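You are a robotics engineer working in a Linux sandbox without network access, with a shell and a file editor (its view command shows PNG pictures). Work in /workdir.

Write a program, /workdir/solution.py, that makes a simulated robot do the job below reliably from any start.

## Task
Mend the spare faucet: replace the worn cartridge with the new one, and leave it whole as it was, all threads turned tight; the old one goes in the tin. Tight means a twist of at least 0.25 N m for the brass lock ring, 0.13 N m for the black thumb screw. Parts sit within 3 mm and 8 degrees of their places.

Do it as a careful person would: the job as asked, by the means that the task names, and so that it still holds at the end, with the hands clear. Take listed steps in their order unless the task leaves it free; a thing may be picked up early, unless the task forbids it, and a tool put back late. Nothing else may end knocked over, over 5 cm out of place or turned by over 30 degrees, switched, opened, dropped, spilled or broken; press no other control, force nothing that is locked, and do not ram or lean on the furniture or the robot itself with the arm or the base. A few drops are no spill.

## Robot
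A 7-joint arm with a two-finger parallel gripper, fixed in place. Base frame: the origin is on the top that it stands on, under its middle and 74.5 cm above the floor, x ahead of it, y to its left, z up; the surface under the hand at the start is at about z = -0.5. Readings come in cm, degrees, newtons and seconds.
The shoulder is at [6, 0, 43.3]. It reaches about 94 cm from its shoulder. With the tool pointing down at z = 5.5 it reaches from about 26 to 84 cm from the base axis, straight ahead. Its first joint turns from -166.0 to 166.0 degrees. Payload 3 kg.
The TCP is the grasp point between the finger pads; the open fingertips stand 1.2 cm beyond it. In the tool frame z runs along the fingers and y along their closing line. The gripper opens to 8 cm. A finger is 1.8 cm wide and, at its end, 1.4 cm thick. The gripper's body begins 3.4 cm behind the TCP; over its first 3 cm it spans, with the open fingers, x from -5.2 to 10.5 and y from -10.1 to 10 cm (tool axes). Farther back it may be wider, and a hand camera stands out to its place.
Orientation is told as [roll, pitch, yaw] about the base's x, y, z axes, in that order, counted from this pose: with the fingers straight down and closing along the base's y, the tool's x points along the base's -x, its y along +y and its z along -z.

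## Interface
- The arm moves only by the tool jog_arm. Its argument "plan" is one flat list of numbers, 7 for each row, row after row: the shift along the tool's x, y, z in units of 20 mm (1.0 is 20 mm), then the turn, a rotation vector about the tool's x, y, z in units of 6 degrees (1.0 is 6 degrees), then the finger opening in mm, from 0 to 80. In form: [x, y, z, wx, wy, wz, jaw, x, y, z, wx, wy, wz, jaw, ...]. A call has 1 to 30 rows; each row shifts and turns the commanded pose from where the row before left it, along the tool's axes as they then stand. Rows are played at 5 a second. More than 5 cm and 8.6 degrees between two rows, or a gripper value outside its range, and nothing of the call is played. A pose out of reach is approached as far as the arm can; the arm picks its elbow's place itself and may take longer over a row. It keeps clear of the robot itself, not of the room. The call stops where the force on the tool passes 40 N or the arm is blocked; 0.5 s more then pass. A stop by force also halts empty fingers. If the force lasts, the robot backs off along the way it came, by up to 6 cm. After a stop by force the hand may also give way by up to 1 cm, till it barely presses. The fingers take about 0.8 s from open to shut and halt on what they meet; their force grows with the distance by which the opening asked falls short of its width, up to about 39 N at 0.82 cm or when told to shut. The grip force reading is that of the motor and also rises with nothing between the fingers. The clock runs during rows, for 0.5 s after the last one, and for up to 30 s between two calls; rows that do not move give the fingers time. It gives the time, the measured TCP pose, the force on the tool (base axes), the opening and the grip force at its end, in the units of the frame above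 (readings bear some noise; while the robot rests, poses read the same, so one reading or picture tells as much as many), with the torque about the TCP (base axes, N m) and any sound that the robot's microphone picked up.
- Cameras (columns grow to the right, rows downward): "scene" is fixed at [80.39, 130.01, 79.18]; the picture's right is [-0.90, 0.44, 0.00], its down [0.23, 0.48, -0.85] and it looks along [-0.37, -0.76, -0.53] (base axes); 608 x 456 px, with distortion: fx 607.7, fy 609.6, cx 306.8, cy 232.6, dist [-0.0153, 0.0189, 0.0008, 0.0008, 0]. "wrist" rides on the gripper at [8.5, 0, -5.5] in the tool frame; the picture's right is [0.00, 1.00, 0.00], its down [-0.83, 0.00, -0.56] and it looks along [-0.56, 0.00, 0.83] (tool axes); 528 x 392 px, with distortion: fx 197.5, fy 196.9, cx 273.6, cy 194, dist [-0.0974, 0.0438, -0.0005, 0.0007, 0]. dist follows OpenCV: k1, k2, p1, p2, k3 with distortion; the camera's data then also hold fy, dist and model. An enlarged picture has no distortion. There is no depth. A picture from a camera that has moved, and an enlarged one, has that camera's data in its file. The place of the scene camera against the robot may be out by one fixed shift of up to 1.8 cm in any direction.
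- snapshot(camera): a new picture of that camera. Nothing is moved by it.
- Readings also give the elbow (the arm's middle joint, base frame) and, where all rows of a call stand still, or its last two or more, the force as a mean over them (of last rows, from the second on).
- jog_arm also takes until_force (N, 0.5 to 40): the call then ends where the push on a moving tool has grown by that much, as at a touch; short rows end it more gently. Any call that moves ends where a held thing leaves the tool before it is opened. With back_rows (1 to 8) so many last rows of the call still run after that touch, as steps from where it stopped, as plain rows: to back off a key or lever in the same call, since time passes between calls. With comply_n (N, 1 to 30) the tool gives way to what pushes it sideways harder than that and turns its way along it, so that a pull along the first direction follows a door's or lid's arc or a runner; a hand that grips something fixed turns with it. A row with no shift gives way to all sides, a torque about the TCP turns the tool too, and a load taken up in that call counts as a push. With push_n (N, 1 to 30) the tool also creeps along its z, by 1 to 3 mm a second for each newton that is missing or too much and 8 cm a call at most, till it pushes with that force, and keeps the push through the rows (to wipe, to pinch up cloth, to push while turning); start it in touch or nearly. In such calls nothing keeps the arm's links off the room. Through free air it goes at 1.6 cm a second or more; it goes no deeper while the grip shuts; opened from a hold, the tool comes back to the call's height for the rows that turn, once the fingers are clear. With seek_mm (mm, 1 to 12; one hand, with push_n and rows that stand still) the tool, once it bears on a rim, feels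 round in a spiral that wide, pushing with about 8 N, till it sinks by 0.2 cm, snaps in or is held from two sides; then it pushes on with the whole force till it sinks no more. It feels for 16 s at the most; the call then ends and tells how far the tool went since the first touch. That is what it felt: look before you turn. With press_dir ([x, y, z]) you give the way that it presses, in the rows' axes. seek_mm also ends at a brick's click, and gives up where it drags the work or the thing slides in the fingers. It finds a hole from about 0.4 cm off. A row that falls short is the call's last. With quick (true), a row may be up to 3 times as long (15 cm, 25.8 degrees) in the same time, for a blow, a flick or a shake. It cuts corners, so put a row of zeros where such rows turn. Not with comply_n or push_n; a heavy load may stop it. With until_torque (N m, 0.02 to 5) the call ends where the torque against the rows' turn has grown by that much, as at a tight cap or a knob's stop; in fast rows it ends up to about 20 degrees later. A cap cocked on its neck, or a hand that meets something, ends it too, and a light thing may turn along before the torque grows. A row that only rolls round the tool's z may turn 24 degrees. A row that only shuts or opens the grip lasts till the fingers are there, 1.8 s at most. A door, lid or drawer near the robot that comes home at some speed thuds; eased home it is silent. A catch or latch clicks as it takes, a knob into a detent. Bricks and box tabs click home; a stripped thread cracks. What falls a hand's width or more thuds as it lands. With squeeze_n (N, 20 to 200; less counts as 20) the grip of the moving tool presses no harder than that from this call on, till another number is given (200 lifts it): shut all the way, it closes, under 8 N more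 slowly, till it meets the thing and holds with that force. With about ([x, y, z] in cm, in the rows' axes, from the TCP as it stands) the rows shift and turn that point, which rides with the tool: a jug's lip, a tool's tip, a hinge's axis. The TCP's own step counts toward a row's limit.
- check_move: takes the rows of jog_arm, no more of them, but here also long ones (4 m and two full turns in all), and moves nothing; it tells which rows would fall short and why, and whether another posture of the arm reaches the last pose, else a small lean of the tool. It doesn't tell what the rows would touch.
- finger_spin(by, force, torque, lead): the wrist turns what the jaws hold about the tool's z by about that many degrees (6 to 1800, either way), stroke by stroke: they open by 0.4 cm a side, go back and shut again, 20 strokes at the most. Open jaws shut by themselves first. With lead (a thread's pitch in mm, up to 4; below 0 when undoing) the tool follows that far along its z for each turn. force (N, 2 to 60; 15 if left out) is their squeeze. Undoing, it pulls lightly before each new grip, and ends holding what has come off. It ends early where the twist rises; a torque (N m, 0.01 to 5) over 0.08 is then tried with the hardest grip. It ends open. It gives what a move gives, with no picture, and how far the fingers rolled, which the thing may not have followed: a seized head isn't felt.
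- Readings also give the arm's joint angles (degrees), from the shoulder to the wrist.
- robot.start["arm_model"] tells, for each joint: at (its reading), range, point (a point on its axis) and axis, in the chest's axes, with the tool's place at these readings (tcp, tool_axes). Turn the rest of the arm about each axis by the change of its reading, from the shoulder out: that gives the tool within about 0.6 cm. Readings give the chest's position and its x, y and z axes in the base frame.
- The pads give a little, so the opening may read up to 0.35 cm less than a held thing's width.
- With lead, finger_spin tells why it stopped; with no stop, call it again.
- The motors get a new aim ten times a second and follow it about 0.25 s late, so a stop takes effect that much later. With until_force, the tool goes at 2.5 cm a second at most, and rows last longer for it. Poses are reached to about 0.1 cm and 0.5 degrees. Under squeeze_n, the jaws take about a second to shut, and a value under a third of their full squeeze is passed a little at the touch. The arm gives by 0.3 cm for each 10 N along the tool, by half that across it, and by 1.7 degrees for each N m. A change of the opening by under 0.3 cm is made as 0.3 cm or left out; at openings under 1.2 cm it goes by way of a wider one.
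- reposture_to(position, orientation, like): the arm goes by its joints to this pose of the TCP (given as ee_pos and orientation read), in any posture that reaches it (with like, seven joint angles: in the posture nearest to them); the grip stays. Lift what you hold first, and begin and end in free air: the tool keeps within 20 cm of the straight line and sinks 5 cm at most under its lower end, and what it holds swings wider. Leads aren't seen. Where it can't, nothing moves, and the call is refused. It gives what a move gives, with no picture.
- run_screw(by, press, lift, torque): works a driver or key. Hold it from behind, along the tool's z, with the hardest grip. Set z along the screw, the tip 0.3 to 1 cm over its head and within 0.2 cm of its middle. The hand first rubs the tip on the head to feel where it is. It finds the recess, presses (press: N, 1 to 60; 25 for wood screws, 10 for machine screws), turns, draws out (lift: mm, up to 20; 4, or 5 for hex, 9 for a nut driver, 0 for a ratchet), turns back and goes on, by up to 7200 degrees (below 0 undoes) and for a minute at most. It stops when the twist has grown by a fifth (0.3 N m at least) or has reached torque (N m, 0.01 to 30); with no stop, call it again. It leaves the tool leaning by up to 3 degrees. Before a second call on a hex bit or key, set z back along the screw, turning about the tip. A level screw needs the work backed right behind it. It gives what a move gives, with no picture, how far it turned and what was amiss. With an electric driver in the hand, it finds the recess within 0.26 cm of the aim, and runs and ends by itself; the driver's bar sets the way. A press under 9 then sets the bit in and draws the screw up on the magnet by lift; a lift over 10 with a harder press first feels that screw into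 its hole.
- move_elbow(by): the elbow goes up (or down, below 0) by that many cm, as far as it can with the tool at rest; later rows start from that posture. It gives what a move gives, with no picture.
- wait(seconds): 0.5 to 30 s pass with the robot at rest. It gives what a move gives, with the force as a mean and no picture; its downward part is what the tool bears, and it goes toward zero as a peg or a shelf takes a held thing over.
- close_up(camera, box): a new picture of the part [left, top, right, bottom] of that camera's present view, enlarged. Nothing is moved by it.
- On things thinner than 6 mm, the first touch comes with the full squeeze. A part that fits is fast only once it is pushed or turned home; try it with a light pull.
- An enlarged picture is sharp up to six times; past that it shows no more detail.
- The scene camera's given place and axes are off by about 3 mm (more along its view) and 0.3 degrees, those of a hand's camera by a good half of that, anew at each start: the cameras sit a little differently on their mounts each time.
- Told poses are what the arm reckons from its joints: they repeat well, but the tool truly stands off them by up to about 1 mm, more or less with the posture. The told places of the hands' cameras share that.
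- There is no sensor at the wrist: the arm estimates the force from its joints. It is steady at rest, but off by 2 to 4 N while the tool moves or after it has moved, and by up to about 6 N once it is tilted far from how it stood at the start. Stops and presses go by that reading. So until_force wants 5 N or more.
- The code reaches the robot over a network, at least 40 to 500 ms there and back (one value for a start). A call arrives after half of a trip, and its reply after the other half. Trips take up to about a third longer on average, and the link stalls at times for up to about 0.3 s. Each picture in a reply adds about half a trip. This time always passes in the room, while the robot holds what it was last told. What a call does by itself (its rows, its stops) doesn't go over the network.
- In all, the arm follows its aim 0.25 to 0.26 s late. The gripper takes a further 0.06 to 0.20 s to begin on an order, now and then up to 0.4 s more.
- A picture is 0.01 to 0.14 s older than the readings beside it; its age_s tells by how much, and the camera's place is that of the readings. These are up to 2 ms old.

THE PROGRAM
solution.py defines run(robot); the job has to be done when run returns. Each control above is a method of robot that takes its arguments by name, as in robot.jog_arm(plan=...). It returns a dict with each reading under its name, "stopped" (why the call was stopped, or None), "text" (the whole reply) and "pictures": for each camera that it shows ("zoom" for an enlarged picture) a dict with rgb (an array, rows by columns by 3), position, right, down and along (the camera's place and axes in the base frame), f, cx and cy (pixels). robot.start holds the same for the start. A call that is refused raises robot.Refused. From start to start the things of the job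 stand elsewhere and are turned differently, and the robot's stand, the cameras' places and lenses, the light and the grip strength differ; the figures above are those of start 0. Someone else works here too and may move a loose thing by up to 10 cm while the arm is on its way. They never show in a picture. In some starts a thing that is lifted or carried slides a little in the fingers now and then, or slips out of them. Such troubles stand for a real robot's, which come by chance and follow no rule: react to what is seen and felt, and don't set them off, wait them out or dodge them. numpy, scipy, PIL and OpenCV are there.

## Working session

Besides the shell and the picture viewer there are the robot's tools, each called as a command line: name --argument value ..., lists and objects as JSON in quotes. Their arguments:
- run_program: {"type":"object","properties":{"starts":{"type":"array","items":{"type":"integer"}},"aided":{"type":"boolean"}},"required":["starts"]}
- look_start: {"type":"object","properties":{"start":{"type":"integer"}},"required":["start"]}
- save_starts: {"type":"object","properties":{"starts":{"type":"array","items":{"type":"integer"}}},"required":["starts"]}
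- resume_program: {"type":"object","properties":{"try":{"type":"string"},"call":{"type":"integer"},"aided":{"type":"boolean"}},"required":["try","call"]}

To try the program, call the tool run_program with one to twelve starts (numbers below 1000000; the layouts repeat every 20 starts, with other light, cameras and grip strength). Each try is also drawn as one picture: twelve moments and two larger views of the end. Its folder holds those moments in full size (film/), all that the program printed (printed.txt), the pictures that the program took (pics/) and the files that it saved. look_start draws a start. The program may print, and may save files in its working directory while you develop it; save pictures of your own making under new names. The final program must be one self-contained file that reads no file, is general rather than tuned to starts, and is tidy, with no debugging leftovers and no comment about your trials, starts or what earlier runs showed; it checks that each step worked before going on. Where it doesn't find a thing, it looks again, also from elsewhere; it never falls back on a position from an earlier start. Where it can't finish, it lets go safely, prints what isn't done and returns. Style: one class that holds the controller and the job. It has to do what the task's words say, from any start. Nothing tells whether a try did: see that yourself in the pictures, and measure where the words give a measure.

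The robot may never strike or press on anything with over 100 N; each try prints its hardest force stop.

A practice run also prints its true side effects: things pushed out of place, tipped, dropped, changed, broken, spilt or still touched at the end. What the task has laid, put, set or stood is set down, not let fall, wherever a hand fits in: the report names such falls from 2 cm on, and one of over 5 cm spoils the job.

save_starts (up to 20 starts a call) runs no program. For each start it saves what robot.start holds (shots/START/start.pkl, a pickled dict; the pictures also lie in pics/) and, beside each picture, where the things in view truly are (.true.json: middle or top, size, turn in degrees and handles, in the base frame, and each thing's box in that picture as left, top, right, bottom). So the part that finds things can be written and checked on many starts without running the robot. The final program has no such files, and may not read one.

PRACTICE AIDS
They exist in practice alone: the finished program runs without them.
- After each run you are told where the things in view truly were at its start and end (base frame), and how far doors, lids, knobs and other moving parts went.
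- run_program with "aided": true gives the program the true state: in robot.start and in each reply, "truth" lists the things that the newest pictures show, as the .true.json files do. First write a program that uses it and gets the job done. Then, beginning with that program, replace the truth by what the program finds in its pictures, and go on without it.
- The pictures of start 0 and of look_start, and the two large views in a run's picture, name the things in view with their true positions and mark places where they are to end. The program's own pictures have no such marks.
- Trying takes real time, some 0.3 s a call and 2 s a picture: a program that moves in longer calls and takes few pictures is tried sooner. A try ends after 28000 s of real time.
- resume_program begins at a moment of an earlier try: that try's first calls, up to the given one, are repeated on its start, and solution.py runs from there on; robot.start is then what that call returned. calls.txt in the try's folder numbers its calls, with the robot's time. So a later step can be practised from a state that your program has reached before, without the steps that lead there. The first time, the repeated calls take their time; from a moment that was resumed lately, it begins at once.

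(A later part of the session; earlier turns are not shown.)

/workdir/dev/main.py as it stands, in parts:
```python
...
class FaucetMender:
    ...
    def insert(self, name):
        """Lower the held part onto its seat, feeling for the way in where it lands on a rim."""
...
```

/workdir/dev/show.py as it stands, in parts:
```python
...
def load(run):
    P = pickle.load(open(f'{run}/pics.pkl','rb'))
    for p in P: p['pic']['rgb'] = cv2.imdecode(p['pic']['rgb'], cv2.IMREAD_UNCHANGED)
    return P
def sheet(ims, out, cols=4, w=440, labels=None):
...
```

```bash
cd /workdir && sed -n 800,1180p dev/main.py
```

```text
            sights.append((self.view, visible(self.view, self.shape('faucet'), self.pose('faucet'),
                                              self.screens('faucet'))))
            eyes.append(self.view.camera[:3, 3])
            rows.append(np.c_[np.eye(3), -self.tool[:3, :2], eyes[-1] - self.pose('faucet')[:3, 3]])
        *position, x, y, scale = np.linalg.lstsq(np.vstack(rows), np.concatenate(eyes), rcond=None)[0]
        rough = shift(*position) @ turn(z=heading(self.pose('faucet')))

        def mount_error(by):
            return inv(self.mount) @ shift(*by[6:8]) @ self.mount @ turn(*by[8:11])

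        def place(view, by):
            return view.camera @ inv(view.camera @ mount_error(by)) @ rough @ nudge(by) @ scaling(scale + by[11])

        slack = np.array([1, 1, 1, 0.1, 0.1, 3, 0.3, 0.3, 0.3, 0.3, 0.3, 0.05])
        by = polish(sights, place, np.r_[np.zeros(6), x, y, np.zeros(4)], slack, (5, 4, 3, 2, 2) + (1.5,) * 6)
        if min(match(view, place(view, by), marks) for view, marks in sights) < GOOD_MATCH:
            raise RuntimeError('the views of the faucet disagree')
        self.mount_error = self.mount_error @ mount_error(by)
        self.note('faucet', 'room', rough @ shift(*by[:3]) @ turn(z=by[5]))
        self.settle(self.pose('faucet')[2, 3], self.scale * (scale + by[11]))
        # Views cannot tell the faucet's height from the camera's own; a touch on the lever does.
        offset = self.press('lever')
        self.mount_error = inv(self.mount) @ shift(z=-offset) @ self.mount @ self.mount_error
        self.settle(self.floor + offset, self.scale)

    def settle(self, floor, scale):
        """Adopt a new height of the board and a new size of the parts."""
        if abs(floor - self.floor) > 2 or abs(scale - 1) > 0.15:
            raise RuntimeError('the measures of the faucet disagree')
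        for name, (carrier, relative) in self.places.items():
            relative[2, 3] = PARTS[name].seat * scale if carrier in ('faucet', 'lever') else floor
        self.floor = self.board[2, 3] = floor
        self.scale = scale
        self.solids.update(faucet_solids(scale))

    def survey(self):
        self.find_board()
        self.note('faucet', 'lost', self.board)
        self.search('faucet')
        if (inv(self.board) @ self.pose('faucet'))[0, 0] < 0:
            self.board = self.board @ turn(z=180)
        leaflet = self.board @ shift(-self.board_size[0] - 1.8) @ turn(y=-29)
        self.furniture = STAND + moved([box(-10, 0, -40, 40, -5, 32)], leaflet)
        self.calibrate()
        self.find_tin()
        self.note('new', 'lost', self.board)
        self.search('new')
        # With the lever's height known by touch, a touch on the board settles the size of things.
        spots, costs = self.free_spots([[0, 0, 0]])
        offset = self.touch([spot @ shift(z=TIP) @ FINGERS_DOWN for spot in spots], costs, 8)
        self.settle(self.floor + offset, self.scale - offset / (PARTS['lever'].seat + PARTS['lever'].top))

    # ------------------------------------------------------------ handling

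    def find(self, name):
        """Search for a part, or for what carries it, if that is lost."""
        if 'lost' in self.chain(name):
            self.search(self.chain(name)[-2])

    def reach(self, name, goals, costs, lift):
        """Hover over one of some tool poses, given in a thing's frame, and see it there; tell which."""
        for _ in range(5):
            self.find(name)
            base, expected = self.chain(name)[-2], self.pose(name)
            chosen = self.approach([expected @ goal for goal in goals], costs, lift, base)
            if not self.see_standing(base):
                self.note(base, 'lost')
            elif spacing(expected, self.pose(name)) < 0.6 and norm(rotvec(inv(expected) @ self.pose(name))) < 12:
                return chosen
        raise RuntimeError(f'the {name} part cannot be made out from nearby')

    def grip(self, goal, width, squeeze=200):
        """Bring the open fingers round a part of some width and close them on it."""
        if spacing(self.aim, goal) < 1:
            self.go(shift(z=max(self.aim[2, 3] - goal[2, 3], 0)) @ goal)
        if not self.go(goal, 2.5, 8) and self.tool[2, 3] > goal[2, 3] + 0.3:
            raise RuntimeError('the fingers met something on their way to a part')
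        self.fingers(0, squeeze)
        if abs(self.state['width'] - width) > 0.25:
            raise RuntimeError('the fingers missed a part')

    def let_go(self):
        self.fingers(self.state['width'] + PLAY)

    def back_off(self, by, speed, target=None):
        """Move up, straight or along the fingers, whichever leaves more room."""
        self.go(self.roomiest([shift(z=by) @ self.aim, self.aim @ shift(z=-by)], target), speed)

    def release(self, carrier, pose):
        """Ease the push on the held part, let go of it and lift the hand away."""
        name = self.held()
        self.note(name, carrier, pose)
        self.rise(self.tool[2, 3] - self.aim[2, 3])
        self.let_go()
        self.back_off(4.5, 8, self.chain(name)[-2])

    def touch(self, goals, costs, force):
        """Push down with the fingertips at the best of some tool poses; tell how far above it they stop."""
        goal = goals[self.approach(goals, costs, 4.5, 'faucet')]
        if self.steer(shift(z=1.2) @ goal, 2.5, 8):
            self.steer(shift(z=-1.8) @ goal, 0.8, force)
        height = self.tool[2, 3] - goal[2, 3]
        self.go(shift(z=max(height, 0) + 4.5) @ goal)
        return height

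    def press(self, name, wrist=0):
        """Press on a fitted part; tell how far above its seat it stands."""
        part = PARTS[name]
        goals = [self.seat(name) @ turn(z=yaw) @ shift(z=part.top * self.scale + TIP) @ FINGERS_DOWN
                 for yaw in range(0, 360, part.grips)]
        self.fingers(part.straddle * self.scale)
        return self.touch(goals, [abs(wrist_turn(goal) - wrist) / 10 for goal in goals], part.push)

    def pick(self, name, goals, costs, width):
        """Grip a part with the best of some grasps and lift it clear."""
        self.fingers(width + PLAY)
        chosen = self.reach(name, goals, costs, 5 if 'faucet' in self.chain(name) else 3.5)
        carrier, pose, fitted = self.places[name][0], self.pose(name), 'faucet' in self.chain(name)
        self.grip(pose @ goals[chosen], width)
        self.note(name, 'hand')
        self.places[name][1][1, 3] = 0
        if not fitted:
            self.back_off(1.8, 3)
        elif not (self.rise(0.8, 0.5, 14 if name in FASTENERS else 32)
                  and self.rise(max(PARTS[name].clear - self.height(name), 0), 1.5, 32)):
            self.go(pose @ goals[chosen], 1.5, 10)
            self.release(carrier, pose)
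            self.threaded.add(FASTENERS.get(name, name))
            raise RuntimeError(f'the {name} part does not come off')

    def take(self, name):
        """Get a part into a grip from above, by way of the board where it is cramped or lies on its side."""
        for _ in range(4):
            if FASTENERS.get(name) in self.threaded:
                self.unscrew(FASTENERS[name])
            try:
                self.pick(name, *top_grasps(name, self.scale))
            except LookupError:
                self.pick(name, *spare_grasps(name, self.scale))
                self.park(on_side=name != 'lever')
                continue
            if name == 'screw' or self.places[name][1][2, 2] < -0.82:
                return
            self.park()
        raise RuntimeError(f'the {name} part cannot be gripped from above')

    def set_down(self, spots, costs, lift, target=None):
        """Set the held part on the best of some spots."""
        name = self.held()
        self.see_held()
        spot = spots[self.approach([spot @ inv(self.places[name][1]) for spot in spots], costs, lift, target)]
        self.see_held()
        if target == 'tin' and not (self.see_tin(self.look()) and self.in_tin(spot[:2, 3])):
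            raise RuntimeError('the tin is not where it was')
        goal = spot @ inv(self.places[name][1])
        self.go(shift(z=lift) @ goal)
        self.go(shift(z=0.6) @ goal, 2.5, 6)
        self.go(shift(z=-1.4) @ goal, 0.8, 6)
        if self.tool[2, 3] > goal[2, 3] + 0.9:
            raise RuntimeError(f'something lies under the {name} part')
        self.release('room', shift(*(self.pose(name) - spot)[:2, 3]) @ spot)
        if not self.see_standing(name):
            self.search(name)

    def free_spots(self, extent):
        """Poses on the board with room for something that spans some points, and their costs."""
        things = skin(self.shape('room'), 9)
        tall = things[things[:, 2] > self.floor + 4.5]
        green = ndimage.uniform_filter(1.0 * chart(self.look(), GREEN, self.floor, self.screens()), 12)
        wide, long = self.board_size - 5
        spots, costs = [], []
        for x, y, yaw in product(np.arange(wide, 3 - wide, -2), np.arange(-long, long, 2), range(0, 360, 45)):
            spot = self.board @ shift(x, y) @ turn(z=yaw)
            points = apply(spot, np.array(extent))[:, :2]
            room, elbow_room = (norm(points[:, None] - others[:, :2], axis=-1).min() for others in (things, tall))
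            if room > 5 and 29 < radius(spot) < 72 and inside(points, self.board, self.board_size - 3).all():
                spots.append(spot)
                costs.append(max(0, 7 - room) + max(0, 12 - elbow_room) / 2 + max(0, 4 - x) / 2 - green[cell(spot)]
                             + max(0, abs(radius(spot) - 50) - 17) / 2 + spacing(spot, self.tool) / 20)
        return spots, costs

    def park(self, on_side=False):
        """Stand the held part on a roomy place, or lay it so that the hand can come at its top."""
        name = self.held()
        spots, costs = self.free_spots([[x, 0, 0] for x in ((0, 4, 7.5) if name == 'lever' or on_side else (0,))])
        if on_side:
            spots = [spot @ lying(name, self.scale) for spot in spots]
            grasp = max(top_grasps(name, self.scale)[0], key=lambda goal: goal[0, 2] - goal[0, 0])
            goals = [spot @ grasp for spot in spots]
            costs += np.square([(wrist_turn(goal) + 45) / 40 for goal in goals]) + 50 * (self.clearance(goals) < 0.8)
        self.set_down(spots, costs, 1.5)

    def insert(self, name):
        """Lower the held part onto its seat, feeling for the way in where it lands on a rim."""
        part = PARTS[name]
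        seats = [shift(z=part.seat * self.scale) @ turn(z=yaw) for yaw in range(0, 360, part.seats)]
        self.see_held()
        for _ in range(3):
            goals = [seat @ inv(self.places[name][1]) for seat in seats]
            seat = seats[self.reach(part.carrier, goals, np.zeros(len(seats)), part.clear)]
            for height in (part.clear - 0.3, part.entry + 0.5):
                if not self.see_held():
                    raise RuntimeError(f'the {name} part sits askew in the fingers')
                goal = self.pose(part.carrier) @ seat @ inv(self.places[name][1])
                self.steer(shift(z=height) @ goal, 2.0, 8)
            self.steer(shift(z=part.entry + 0.25) @ goal, 0.8, 6)
            self.steer(shift(z=-0.6) @ goal, 0.8, 6)
            if self.height(name) > (part.entry - 0.15 if name == 'new' else 0.75):
                self.play([self.aim] * 3, push_n=6, seek_mm=3, press_dir=(-self.aim[2, :3]).tolist())
            if name == 'new':
                self.rise(-self.height(name) - 1, 0.8, part.push)
            if self.height(name) < 0.9:
                return self.release(part.carrier, self.seat(name))
            self.rise(part.clear - self.height(name), 1.5, 32)
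        raise RuntimeError(f'the {name} part does not go on')

    # ------------------------------------------------------------ threads

    def grip_thread(self, name, height, wrist, squeeze):
        """Swing the open fingers round a threaded part, some height above its seat, and grip it."""
        goal = over(self.seat(name), PARTS[name].tips * self.scale + TIP + height, wrist)
        self.roll(wrist_turn(self.aim) - wrist, 110)
        self.grip(goal, PARTS[name].width * self.scale, squeeze)

    def hover_thread(self, name, wrist):
        self.fingers(PARTS[name].width * self.scale + PLAY)
        goal = over(self.seat(name), PARTS[name].tips * self.scale + TIP, wrist)
        self.reach('faucet', [inv(self.pose('faucet')) @ goal @ turn(z=yaw) for yaw in (0, 120, 240)], [0, 5, 5], 5)

    def unscrew(self, name):
        """Turn a part until it lifts freely, and leave it resting on its thread."""
        thread = THREADS[name]
        self.hover_thread(name, -110)
        self.grip_thread(name, 0, -110, 200)
        self.roll(-45, 25)
        self.let_go()
        for stroke in range(14):
            self.grip_thread(name, thread.pitch * min(stroke * 220 / 360, thread.turns), -110, 20)
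            free = self.roll(-220, until_torque=RUNNING_TWIST)
            loose = (stroke > 2 or not free) and self.rise(0.6, 0.6, 7)
            if loose:
                self.rise(-0.5, 1.0)
            self.let_go()
            if loose:
                self.note(name, PARTS[name].carrier, shift(z=thread.pitch * thread.turns) @ self.seat(name))
                self.threaded.remove(name)
                return self.rise(5)
        raise RuntimeError(f'the {name} does not come undone')

    def twist(self, limit=np.inf):
        """The torque met while rolling on in small steps, which stop at a limit."""
        readings = []
        while len(readings) < 10:
            self.roll(2.5)
            readings.append(self.state['moment'][2])
            if len(readings) > 1 and min(readings[-2:]) > limit:
                return min(readings[-2:])
        return np.mean(readings[2:])

    def tighten(self, name):
        """Run a part down its thread with a light grip, then turn it with the hardest until it resists twice."""
        thread = THREADS[name]
        self.hover_thread(name, 110)
        turns_left = thread.turns
        for _ in range(24):
            self.grip_thread(name, thread.pitch * max(turns_left, 0), 125, 20)
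            self.rise(-0.15)
            free = self.roll(190, 35, until_torque=RUNNING_TWIST)
            turns_left -= (125 - wrist_turn(self.aim)) / 360
            self.let_go()
            if (turns_left < 0 or not free) and self.feels_tight(name):
                break
        else:
            raise RuntimeError(f'the {name} does not tighten')
        self.rise(5)
        self.note(name, PARTS[name].carrier, self.seat(name))
        if self.press(name) > 0.2:
            raise RuntimeError(f'the {name} binds above its seat')

    def feels_tight(self, name):
        thread = THREADS[name]
        wrist, idle = wrist_turn(self.aim), self.twist()
        for _ in range(2):
            self.grip_thread(name, 0, wrist, 200)
            twist = self.twist(idle + thread.ample) - idle
            self.let_go()
            if twist < thread.tight:
                return False
        return True

    # ------------------------------------------------------------ the job

    def remove(self, name):
        """Take a part off the faucet and stand it on the board."""
        self.find(name)
        if 'faucet' in self.chain(name):
            self.take(name)
            if name == 'lever' and 'lever' in self.chain('screw'):
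                self.note('screw', 'lever', self.seat('screw'))
            self.park()

    def discard(self, name):
        """Stand a part in the tin."""
        self.find(name)
        if not self.in_tin((self.pose(name) @ shift(z=3))[:2, 3]):
            if self.setbacks:
                self.find_tin()
            self.take(name)
            along = [0, *np.linspace(-1, 1, 4) * (self.tin_size[1] - 3.3)]
            spots = [self.pose('tin') @ shift(0, y, TIN_FLOOR) @ turn(z=yaw) for y in along for yaw in range(0, 360, 45)]
            costs = [spacing(spot, self.pose('tin')) + 2 * max(0, radius(spot) - 76) for spot in spots]
            self.set_down(spots, costs, 5, 'tin')
        if not self.in_tin((self.pose(name) @ shift(z=3))[:2, 3]):
            raise RuntimeError(f'the {name} part is not in the tin')

    def fit(self, name):
        """Put a part on the faucet, and press it home unless it is threaded."""
        if name == 'screw' and 'faucet' in self.chain(name):
            if self.press(name) > -0.5:
                return
            self.note(name, 'lost', self.board)
        self.take(name)
        self.insert(name)
        if name not in THREADS:
            for wrist in (0, -90, 45):
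                height = self.press(name, wrist)
                if abs(height) < 0.15:
                    return
            self.note(name, PARTS[name].carrier if height > 0 else 'lost', shift(z=height) @ self.seat(name))
            raise RuntimeError(f'the {name} part is not home')

    def get_clear(self):
        """Put down whatever is held and lift the hand away."""
        try:
            if self.held():
                name = self.held()
                on_faucet = spacing(self.pose(name), self.pose('faucet')) < 3
                self.rise(max(PARTS[name].clear - self.height(name), 0) if on_faucet else 1.5, 1.5, 32)
                self.park()
        except self.troubles:
            if self.held():
                self.rise(self.floor - self.aim[2, 3], 2.0, 6)
                self.release('lost', self.pose(self.held()))
        self.fingers(self.state['width'] + 1.5 if self.opening == 0 else self.opening)
        self.rise(np.clip(self.floor + 24 - self.aim[2, 3], 0, 6))

    def attempt(self, step, *arguments):
        """Try a step a few times, getting clear after each setback; tell the last setback if it never works."""
        setback = None
        for self.setbacks in range(6):
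            try:
                if setback:
                    self.get_clear()
                step(*arguments)
                return None
            except self.troubles as trouble:
                setback = trouble
        return setback

    def mend(self):
        steps = [('find the faucet, the tin and the new cartridge', self.survey),
                 ('take off the thumb screw and the lever', self.remove, 'lever'),
                 ('take off the dome', self.remove, 'dome'),
                 ('take off the lock ring', self.remove, 'ring'),
                 ('put the worn cartridge in the tin', self.discard, 'worn'),
                 ('fit the new cartridge', self.fit, 'new'),
                 ('fit the lock ring', self.fit, 'ring'),
                 ('tighten the lock ring', self.tighten, 'ring'),
                 ('fit the dome', self.fit, 'dome'),
                 ('fit the lever', self.fit, 'lever'),
                 ('fit the thumb screw', self.fit, 'screw'),
                 ('tighten the thumb screw', self.tighten, 'screw')]
        setback = None
        while steps and not (setback := self.attempt(*steps[0][1:])):
            del steps[0]
        self.attempt(self.get_clear)
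        print(f'Not done ({setback}): ' + '; '.join(step[0] for step in steps) if steps else 'The faucet is mended.')


def run(robot):
    FaucetMender(robot).mend()
```

```bash
cd /workdir && cat dev/harness.py dev/mk.py dev/x5.py dev/ed.py dev/off.py dev/show.py; ls runs | tail -80; du -sh runs; df -h . | tail -1; nproc
```

```text
# ================================================================ DEV HARNESS
import pickle, traceback, time, base64, zlib, sys
NAMES = {'new cartridge': 'new', 'worn cartridge': 'worn', 'tap lever': 'lever', 'chrome dome': 'dome', 'black thumb screw': 'screw', 'brass lock ring': 'ring', 'spare faucet': 'faucet', 'scrap': 'tin', 'tap parts board': 'board'}
CENTRE = {'new': (0, 0, 3.55), 'worn': (0, 0, 3.55), 'lever': (3.27, 0, 1.35), 'dome': (0, 0, 1.38), 'screw': (0, 0, 1.17), 'ring': (0, 0, .85), 'faucet': (3.13, 0, 5.0), 'tin': (0, 0, .45)}
KEEP = ('aim', 'opening', 'lens', 'mount', 'mount_error', 'tints', 'floor', 'scale', 'furniture', 'board', 'board_size', 'tin_size', 'places', 'threaded')
LOG = open('log.txt', 'w'); PICS = []; LAST = {}; JOINTS = []
np.set_printoptions(suppress=True, precision=2, linewidth=200)
_locate, _study = locate, study
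def study(picture, *a):
    d = dict(picture); d['rgb'] = cv2.imencode('.jpg', picture['rgb'], [1, 95])[1]
    PICS.append(dict(pic=d, args=a, tag='', camera='wrist')); return _study(picture, *a)
def locate(view, solids, guesses, scatter, screens, pivot=None):
    LAST['r'] = r = _locate(view, solids, guesses, scatter, screens, pivot); return r
class Proxy:
    def __init__(self, robot): self._r = robot; self.n = 0; self.start = robot.start; self.Refused = robot.Refused; self.job = None
    def __getattr__(self, k):
        f = getattr(self._r, k)
        def g(**a):
            j = self.job
            if k == 'jog_arm' and j and j.held() and getattr(j, 'drop_in', None) is not None:
                rows = np.reshape(a['plan'], (-1, 7)); j.drop_in -= len(rows) * 0.2
                if j.drop_in < 0:
                    keep = max(1, int(len(rows) + j.drop_in / 0.2)); rows = np.vstack([rows, np.zeros((3, 7))])[:keep + 3]; rows[keep - 1:, 6] = 10 * j.state['width'] + 4; j.drop_in = None
                    self.n += 2; f(plan=rows.ravel().tolist()); r = dict(f(plan=[0.0] * 7)); r['stopped'] = 'the held thing left the tool'; j.log('DROP', j.held(), (inv(j.board) @ shift(*r['ee_pos']))[:3, 3]); j.dropped = j.held()
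                    return r
            self.n += 1; r = f(**a)
            if self.job: self.job.absorb(k, a, r)
            return r
        return g
class Done(BaseException): pass
class Dev(FaucetMender):
    def log(self, *a): print(self.robot.n, f"{self.state['clock']:.0f}s", *[round(float(v), 3) if isinstance(v, (float, np.floating)) else v for v in a], file=LOG, flush=True)
    def absorb(self, k, a, r):
        if 'elbow' in r and self.board is not None: self.elbows.append(apply(inv(self.pose('faucet')), np.array([r['elbow']]))[0, 0])
        if 'joint angles' in r: JOINTS.append((self.robot.n, k, r['joint angles'], r['elbow'], r['ee_pos'], r['orientation']))
        if r.get('heard'): self.log('heard', r['heard'])
        if k == 'check_move' and 'fall short' in r['text']: self.log('check', r['text'][:130])
        if r.get('stopped') and "row's line" not in r['stopped']: self.log('STOP', r['stopped'][:70], r.get('the tool went since the first touch', ''), r['moment'][2], r['joint angles'][6])
        if k == 'reposture_to': self.log('elbow', self.state['joint angles'][2], r['joint angles'][2], np.subtract(r['ee_pos'], self.state['ee_pos']), r['clock'] - self.state['clock'])
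        for t in r.get('truth') or []:
            n = NAMES.get(t['name'])
            if n:
                t['c'] = np.array(t.get('centre', t.get('top'))); o = self.T.get(n); self.T[n] = t
                if o is not None and n in self.places and 'hand' not in self.chain(n) and norm(o['c'] - t['c']) > 0.9: self.log('!! MOVED', n, o['c'], t['c'], t.get('tilt'), 'tool', self.tool[:3, 3])
    def error(self, n, pose):
        if n not in self.T: return ''
        t = self.T[n]; e = apply(pose, np.array([CENTRE[n]]) * self.scale)[0] - t['c']; p = {'new': 90, 'worn': 90, 'tin': 180}.get(n, 360)
        tilt = np.degrees(np.arccos(np.clip(pose[2, 2], -1, 1)))
        return f"err {e} tilt {tilt:.1f}/{t.get('tilt')}" + ('' if n in ('ring', 'dome', 'screw') else f" yaw {(heading(pose) - t['yaw'] + 90 + p / 2) % p - p / 2:.1f}")
    def yaws(self):
        T = self.T
        if all(n in T for n in ('faucet', 'lever', 'new')): f = T['faucet']['yaw']; return f"F{f:.0f} L{(T['lever']['yaw'] - f + 180) % 360 - 180:.0f}/{T['lever']['tilt']} N{(T['new']['yaw'] - f + 45) % 90 - 45:.0f}"
    def snap(self):
        d = {k: getattr(self, k) for k in KEEP}; d['lens'] = {**self.lens, 'rgb': self.lens['rgb'].shape}; d['furniture'] = self.furniture[2:]; d['tin'] = self.solids.get('tin')
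        return pickle.loads(pickle.dumps(d))
    def restore(self, d):
        vars(self).update(d); self.lens = {**self.lens, 'rgb': np.zeros(self.lens['rgb'], np.uint8)}; self.furniture = STAND + self.furniture
        self.solids = faucet_solids(self.scale)
        if d['tin']: self.solids['tin'] = d['tin']
    def look(self, *a):
        v = super().look(*a); s = self.snap(); s['furniture'] = []
        PICS[-1].update(snap=s, tool=self.tool, width=self.state['width'], truth=dict(self.T), tag='wide'); return v
    def see(self, name, scatter, guesses=None, *a):
        c = self.places[name][0]; before = self.pose(name); t0 = time.process_time(); ok = super().see(name, scatter, guesses, *a); score, pose = LAST['r']
        PICS[-1].update(tag=f'{name} {c} {score:.2f}', name=name, scatter=scatter, guesses=guesses, result=(score, pose))
        d = inv(self.tool) @ pose @ inv(before) @ self.tool
        self.log('see' if ok else 'MISS', f'#{len(PICS) - 1}', name, c, score, self.error(name, pose), f'chg {d[:3, 3]} {rotvec(d).round(1)}' if c == 'hand' else '', f'{time.process_time() - t0:.1f}s')
        return ok
    def see_tin(self, view):
        ok = super().see_tin(view); self.log('tin', f'#{len(PICS) - 1}', ok, ok and (self.error('tin', self.pose('tin')), self.tin_size * 2), self.T.get('tin', {}).get('size')); return ok
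    def find_board(self):
        super().find_board(); t = self.T.get('board', {}); self.log('board', self.board[:2, 3], heading(self.board), self.board_size * 2, t.get('c'), t.get('yaw'), t.get('size'))
    def calibrate(self):
        super().calibrate(); self.log('CAL', self.scale, 'floor', self.floor, self.T.get('faucet', {}).get('foot_top_z'), self.error('dome', self.pose('dome')), self.mount_error[:3, 3], rotvec(self.mount_error))
    def press(self, name, *a, **k):
        h = super().press(name, *a, **k); self.log('PRESS', name, h, self.T.get(name, {}).get('tilt'), self.yaws()); return h
    def grip(self, goal, width, squeeze=200):
        name = sys._getframe(1).f_locals.get('name')
        if sys._getframe(1).f_code.co_name == 'pick': self.drop_in = CONFIG.get('drops', {}).pop(self.key, None)
        try: super().grip(goal, width, squeeze)
        finally: self.log('grip' if sys._getframe(1).f_code.co_name == 'pick' else '  stroke', name, self.state['width'] / self.scale, self.state['grip_force'], (inv(goal) @ self.tool)[:3, 3], self.state['contact_force'], self.T.get(name, {}).get('yaw'), self.yaws())
    def survey(self):
        super().survey(); self.log('SURVEY', self.scale, 'floor', self.floor, self.T.get('faucet', {}).get('foot_top_z'))
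    def approach(self, goals, costs, lift, target=None):
        t0 = time.process_time(); i = super().approach(goals, costs, lift, target); g = goals[i]
        if len(goals) > 3: self.log('approach', len(goals), 'wrist', round(wrist_turn(g)), 'lean', round(np.degrees(np.arccos(min(1, -g[2, 2])))), 'gap', self.clearance([g], target), 'at', (inv(self.board) @ g)[:2, 3], 'r', round(radius(g)), f'{time.process_time() - t0:.1f}s')
        return i
    def twist(self, *a):
        r = super().twist(*a); self.log('  twist', r, *a); return r
    def steer(self, goal, speed, force):
        ok = super().steer(goal, speed, force)
        if self.held(): n = self.held(); self.log('  steer', ok, 'h', self.height(n), 'off', (self.pose(n) - self.seat(n))[:2, 3], self.state['contact_force'], 'tilt', self.T.get(n, {}).get('tilt'))
        return ok
    def release(self, carrier, pose):
        n = self.held(); self.log('release', n, carrier, 'dz', self.pose(n)[2, 3] - pose[2, 3], self.state['contact_force'], 'tilt', self.T.get(n, {}).get('tilt'), self.yaws()); super().release(carrier, pose)
    def attempt(self, step, *a):
        key = ' '.join([step.__name__, *a])
        self.key = key
        if self.skip:
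            if key != self.skip: return None
            self.skip = None
        self.log('====', key, 'elbow', self.elbows and np.array([min(self.elbows), max(self.elbows), self.elbows[-1]]).round()); self.elbows = []; abs(self.state['joint angles'][2]) > 50 and self.log('!! POSTURE', self.state['joint angles']); self.states[key] = (self.robot.n, self.snap())
        if key == CONFIG.get('stop'): raise Done()
        if key in CONFIG: CONFIG[key](self)
        def logged(*a):
            try: step(*a)
            except self.troubles as e:
                self.log('!! SETBACK', e, [f.name for f in traceback.extract_tb(e.__traceback__)][1:], self.state['joint angles']); raise
        return super().attempt(logged, *a)
    def verdict(self):
        T = self.T
        if not all(n in T for n in PARTS): return
        f = T['faucet']; z0 = f['foot_top_z'][0]
        self.log('END', {n: (round(T[n]['foot_top_z'][0] - z0 - (PARTS[n].seat + 11.93 * (n == 'screw')) * float(self.scale), 2), T[n]['tilt']) for n in PARTS if n != 'worn'},
                 'lever yaw', T['lever']['yaw'] - f['yaw'], 'new yaw', (T['new']['yaw'] - f['yaw'] + 45) % 90 - 45, 'worn', T['worn']['c'] - T['tin']['c'], 'faucet', f['yaw'] - self.yaw0 if hasattr(self, 'yaw0') else '')
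def run(robot):
    p = Proxy(robot)
    if 'resume' in CONFIG:
        j = Dev.__new__(Dev); j.robot = p; j.troubles = RuntimeError, LookupError, robot.Refused; j.setbacks, j.dice = 0, np.random.default_rng(0); j.threaded = set(); j.skip, blob = CONFIG['resume']; j.restore(pickle.loads(zlib.decompress(base64.b64decode(blob)))); j.read(robot.wait(seconds=0.5)); p.n = CONFIG['call'] + 1
    else: j = Dev(p); j.skip = None
    j.T = {}; j.elbows = []; j.states = {}; p.job = j; j.absorb('', {}, robot.start)
    if 'faucet' in j.T: j.yaw0 = j.T['faucet']['yaw']
    try: j.mend()
    except Done: pass
    except Exception: j.log('CRASH', traceback.format_exc())
    finally:
        j.verdict(); pickle.dump(JOINTS, open('joints.pkl', 'wb')); pickle.dump(PICS, open('pics.pkl', 'wb')); pickle.dump(j.states, open('states.pkl', 'wb'))
CONFIG = {}
"""mk.py [stop=key] [resume=run:key] [extra=file]"""
import sys, pickle, zlib, base64
s = open('/workdir/dev/main.py').read() + open('/workdir/dev/harness.py').read()
for a in sys.argv[1:]:
    k, v = a.split('=', 1)
    if k == 'stop': s += f"CONFIG['stop'] = {v!r}\n"
    if k == 'extra': s += open(v).read()
    if k == 'resume':
        run, key = v.split(':'); n, d = pickle.load(open(f'/workdir/runs/{run}/states.pkl', 'rb'))[key]; print('resume at call', n)
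        s += f"CONFIG['resume'] = {key!r}, {base64.b64encode(zlib.compress(pickle.dumps(d)))!r}\nCONFIG['call'] = {n}\n"
compile(s, 'solution.py', 'exec'); open('/workdir/solution.py', 'w').write(s)
rng = np.random.default_rng()
CONFIG['drops'] = {'remove lever': rng.uniform(2, 5), 'remove dome': rng.uniform(3.5, 7), 'remove ring': rng.uniform(3, 6.5), 'discard worn': rng.uniform(3, 6.5), 'fit new': rng.uniform(0.8, 3.5)}
CONFIG['stop'] = 'fit ring'
def attempt(self, step, *a):
    self.dropped = None
    try: step(*a)
    except self.troubles as e:
        if not self.dropped: raise Done()
        n = self.dropped; self.get_clear()
        for i, v in enumerate(self.overviews(self.pose('faucet'))):
            if i == 1: break
        self.robot.snapshot(camera='scene')
        for m in [n] + ['screw'] * (n == 'lever'):
            t = self.T[m]; p = (inv(self.pose('faucet')) @ shift(*t['c']))[:3, 3]; self.log('LANDED', m, p.round(1), t['tilt'], f'#{len(PICS) - 1}')
        if self.T[n]['c'][2] > 8:
            self.look(np.array([self.T[n]['c']]), 6)
            if n == 'new': return
            try: step(*a)
            except self.troubles: raise Done()
FaucetMender.attempt = attempt
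class Ed:
    def __init__(s,p='/workdir/dev/main.py'): s.p=p; s.s=open(p).read()
    def rep(s,a,b):
        assert s.s.count(a)==1,(s.s.count(a),a); s.s=s.s.replace(a,b)
    def span(s,a,b,new):
        i=s.s.index(a); j=s.s.index(b,i); s.s=s.s[:i]+new+s.s[j:]
    def save(s): compile(s.s,s.p,'exec'); open(s.p,'w').write(s.s)
import sys, pickle; sys.path.insert(0,'/workdir/dev')
from main import *
import main
np.set_printoptions(suppress=True, precision=2, linewidth=200)
class Fake:
    Refused=KeyError
    def check_move(self,plan): return {'text':''}
def job(run,key=None,snap=None):
    d=snap or pickle.load(open(f'/workdir/runs/{run}/states.pkl','rb'))[key][1]
    j=FaucetMender.__new__(FaucetMender); vars(j).update(d); j.furniture=STAND+j.furniture; j.solids=faucet_solids(j.scale)
    if d['tin']: j.solids['tin']=d['tin']
    j.tool=j.aim; j.state={'width':j.opening}; j.robot=Fake(); j.setbacks=0; j.dice=np.random.default_rng(0); return j
import sys, pickle, cv2, numpy as np
def load(run):
    P = pickle.load(open(f'{run}/pics.pkl','rb'))
    for p in P: p['pic']['rgb'] = cv2.imdecode(p['pic']['rgb'], cv2.IMREAD_UNCHANGED)
    return P
def sheet(ims, out, cols=4, w=440, labels=None):
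    T=[]
    for i,im in enumerate(ims):
        h=int(w*392/528); t=cv2.resize(im,(w,h),interpolation=cv2.INTER_AREA).copy()
        if labels: cv2.putText(t,str(labels[i]),(4,16),cv2.FONT_HERSHEY_SIMPLEX,0.5,(255,255,0),1,cv2.LINE_AA)
        T.append(t)
    while len(T)%cols: T.append(np.zeros_like(T[0]))
    M=np.vstack([np.hstack(T[i:i+cols]) for i in range(0,len(T),cols)])
    cv2.imwrite(out,M[...,::-1])
if __name__=='__main__':
    P=load(sys.argv[1])
    if len(sys.argv)==2:
        for i,p in enumerate(P): print(i,p['tag'],p['camera'],p['pic']['rgb'].shape, round(p['pic']['f']))
    else:
        idx=eval(sys.argv[2]); sheet([P[i]['pic']['rgb'] for i in idx],'m1.png',int(sys.argv[3]) if len(sys.argv)>3 else 4,int(sys.argv[4]) if len(sys.argv)>4 else 440,[f"{i} {P[i]['tag']}" for i in idx])
def pick(items, cols=4, w=440):
    ims=[];lab=[]
    for run,tag,*k in items:
        P=[p for p in load('runs/'+run) if p['tag']==tag]
        if not P: continue
        p=P[k[0] if k else -1]; ims.append(p['pic']['rgb']); lab.append(run[4:]+' '+tag)
    sheet(ims,'m1.png',cols,w,lab)
019_start2
019_start5
019_start9
020_start10
020_start11
020_start13
020_start14
020_start16
020_start19
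020_start2
020_start3
020_start4
020_start6
020_start7
020_start8
021_start10
022_start10
025_start14
025_start20
025_start32
026_start20
027_start20
028_start14
028_start20
028_start21
028_start22
028_start23
028_start24
028_start25
028_start26
028_start27
028_start28
028_start29
028_start30
029_start23
029_start24
029_start25
029_start28
029_start29
029_start31
029_start32
029_start33
029_start35
029_start36
029_start37
029_start38
030_start31
031_start23
031_start25
031_start29
031_start31
031_start32
031_start33
031_start34
031_start39
031_start40
031_start41
031_start42
031_start43
032_start29
033_start23
033_start25
033_start29
033_start33
034_start42
035_start42
036_start42
037_start42
038_start44
038_start45
038_start46
038_start47
038_start48
038_start49
038_start50
038_start51
038_start52
038_start53
038_start54
038_start55
2.3G	runs
/dev/vda        252G  3.8G   78G   5% /
2
```

```bash
cd /workdir && grep -h "LANDED" runs/038_*/log.txt | wc -l; for r in runs/038_*; do grep "LANDED" $r/log.txt | awk -v r=${r#runs/} '{print r, $0}' ; done | cut -c1-90
```

```text
39
038_start44 144 224s LANDED lever [ 3.2  0.  12.6] 3 #22
038_start44 144 224s LANDED screw [ 0.   0.1 13.5] 0 #22
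038_start45 136 219s LANDED lever [ 3.4 -0.  13.4] 4 #24
038_start45 136 219s LANDED screw [ 0.   0.  14.4] 0 #24
038_start46 143 276s LANDED lever [9.5 3.6 1.2] 0 #22
038_start46 143 276s LANDED screw [7.1 5.7 1.7] 0 #22
038_start46 165 316s LANDED dome [ 0.1 -0.1  9.9] 0 #25
038_start46 256 483s LANDED ring [0.  0.  9.9] 0 #37
038_start46 311 576s LANDED worn [-0.7  0.4 11.8] 19 #49
038_start47 155 285s LANDED lever [7.6 6.1 1.4] 50 #30
038_start47 155 285s LANDED screw [5.1 7.9 2.6] 69 #30
038_start47 181 331s LANDED dome [-2.2 10.   1.3] 0 #35
038_start47 267 483s LANDED ring [-0.1  0.  15.2] 0 #41
038_start48 155 260s LANDED lever [ 8.1 12.2  1.4] 0 #27
038_start48 155 260s LANDED screw [12.5 26.7  1.2] 180 #27
038_start48 177 296s LANDED dome [ 0.  -0.1 10.6] 0 #30
038_start48 271 447s LANDED ring [ 8.4 15.   1.9] 32 #44
038_start48 296 486s LANDED worn [  0.6 -11.7   1.6] 90 #48
038_start48 322 524s LANDED new [ 2.6 19.5  3.6] 0 #52
038_start49 168 290s LANDED lever [ 3.4  0.6 12.5] 43 #24
038_start49 168 290s LANDED screw [ 0.9  1.5 14.1] 62 #24
038_start50 149 290s LANDED lever [ 3.4  0.  13.6] 4 #20
038_start50 149 290s LANDED screw [ 0.  -0.1 14.6] 0 #20
038_start50 206 389s LANDED dome [ 0.  -0.1 10.8] 0 #33
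038_start51 139 226s LANDED lever [ 3.3 -0.  13.1] 5 #22
038_start51 139 226s LANDED screw [-19.5 -34.2   0.2] 90 #22
038_start52 132 215s LANDED lever [ 3.2  0.1 12.8] 4 #21
038_start52 132 215s LANDED screw [-0.   0.  13.7] 0 #21
038_start52 188 295s LANDED dome [10.3 -5.5  1.4] 0 #34
038_start52 260 409s LANDED ring [ 2.7 -6.5  1.7] 155 #40
038_start52 282 440s LANDED worn [-0.1  0.  12.2] 1 #43
038_start52 336 508s LANDED new [ 2.2 12.7  1.6] 90 #55
038_start53 160 253s LANDED lever [ 3.3 -0.  12.9] 4 #25
038_start53 160 253s LANDED screw [ 0.   0.  13.9] 0 #25
038_start54 149 256s LANDED lever [ 3.3  0.1 12.7] 4 #20
038_start54 149 256s LANDED screw [ 0.   0.1 13.8] 0 #20
038_start54 204 338s LANDED dome [ 0.   0.  10.1] 0 #33
038_start55 174 276s LANDED lever [ 3.2 -0.  12.5] 3 #24
038_start55 174 276s LANDED screw [ 0.   0.1 13.5] 0 #24
```

```bash
cd /workdir && cat > /tmp/a.py <<'E'
import sys; sys.path.insert(0,'dev')
from show import *
ims=[];lab=[]
for r,i in ((47,30),(47,35),(48,27),(48,44),(51,22),(52,40)):
    P=load(f'runs/038_start{r}'); ims.append(P[i]['pic']['rgb']); lab.append(f'{r} {i}'); print(P[i]['pic']['rgb'].shape,P[i]['pic']['f'])
sheet(ims,'m1.png',3,640,lab)
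E
python3 /tmp/a.py
```

```text
(393, 528, 3) 186.6
(393, 528, 3) 186.6
(393, 528, 3) 186.6
(393, 528, 3) 186.6
(393, 528, 3) 186.6
(393, 528, 3) 186.6
```

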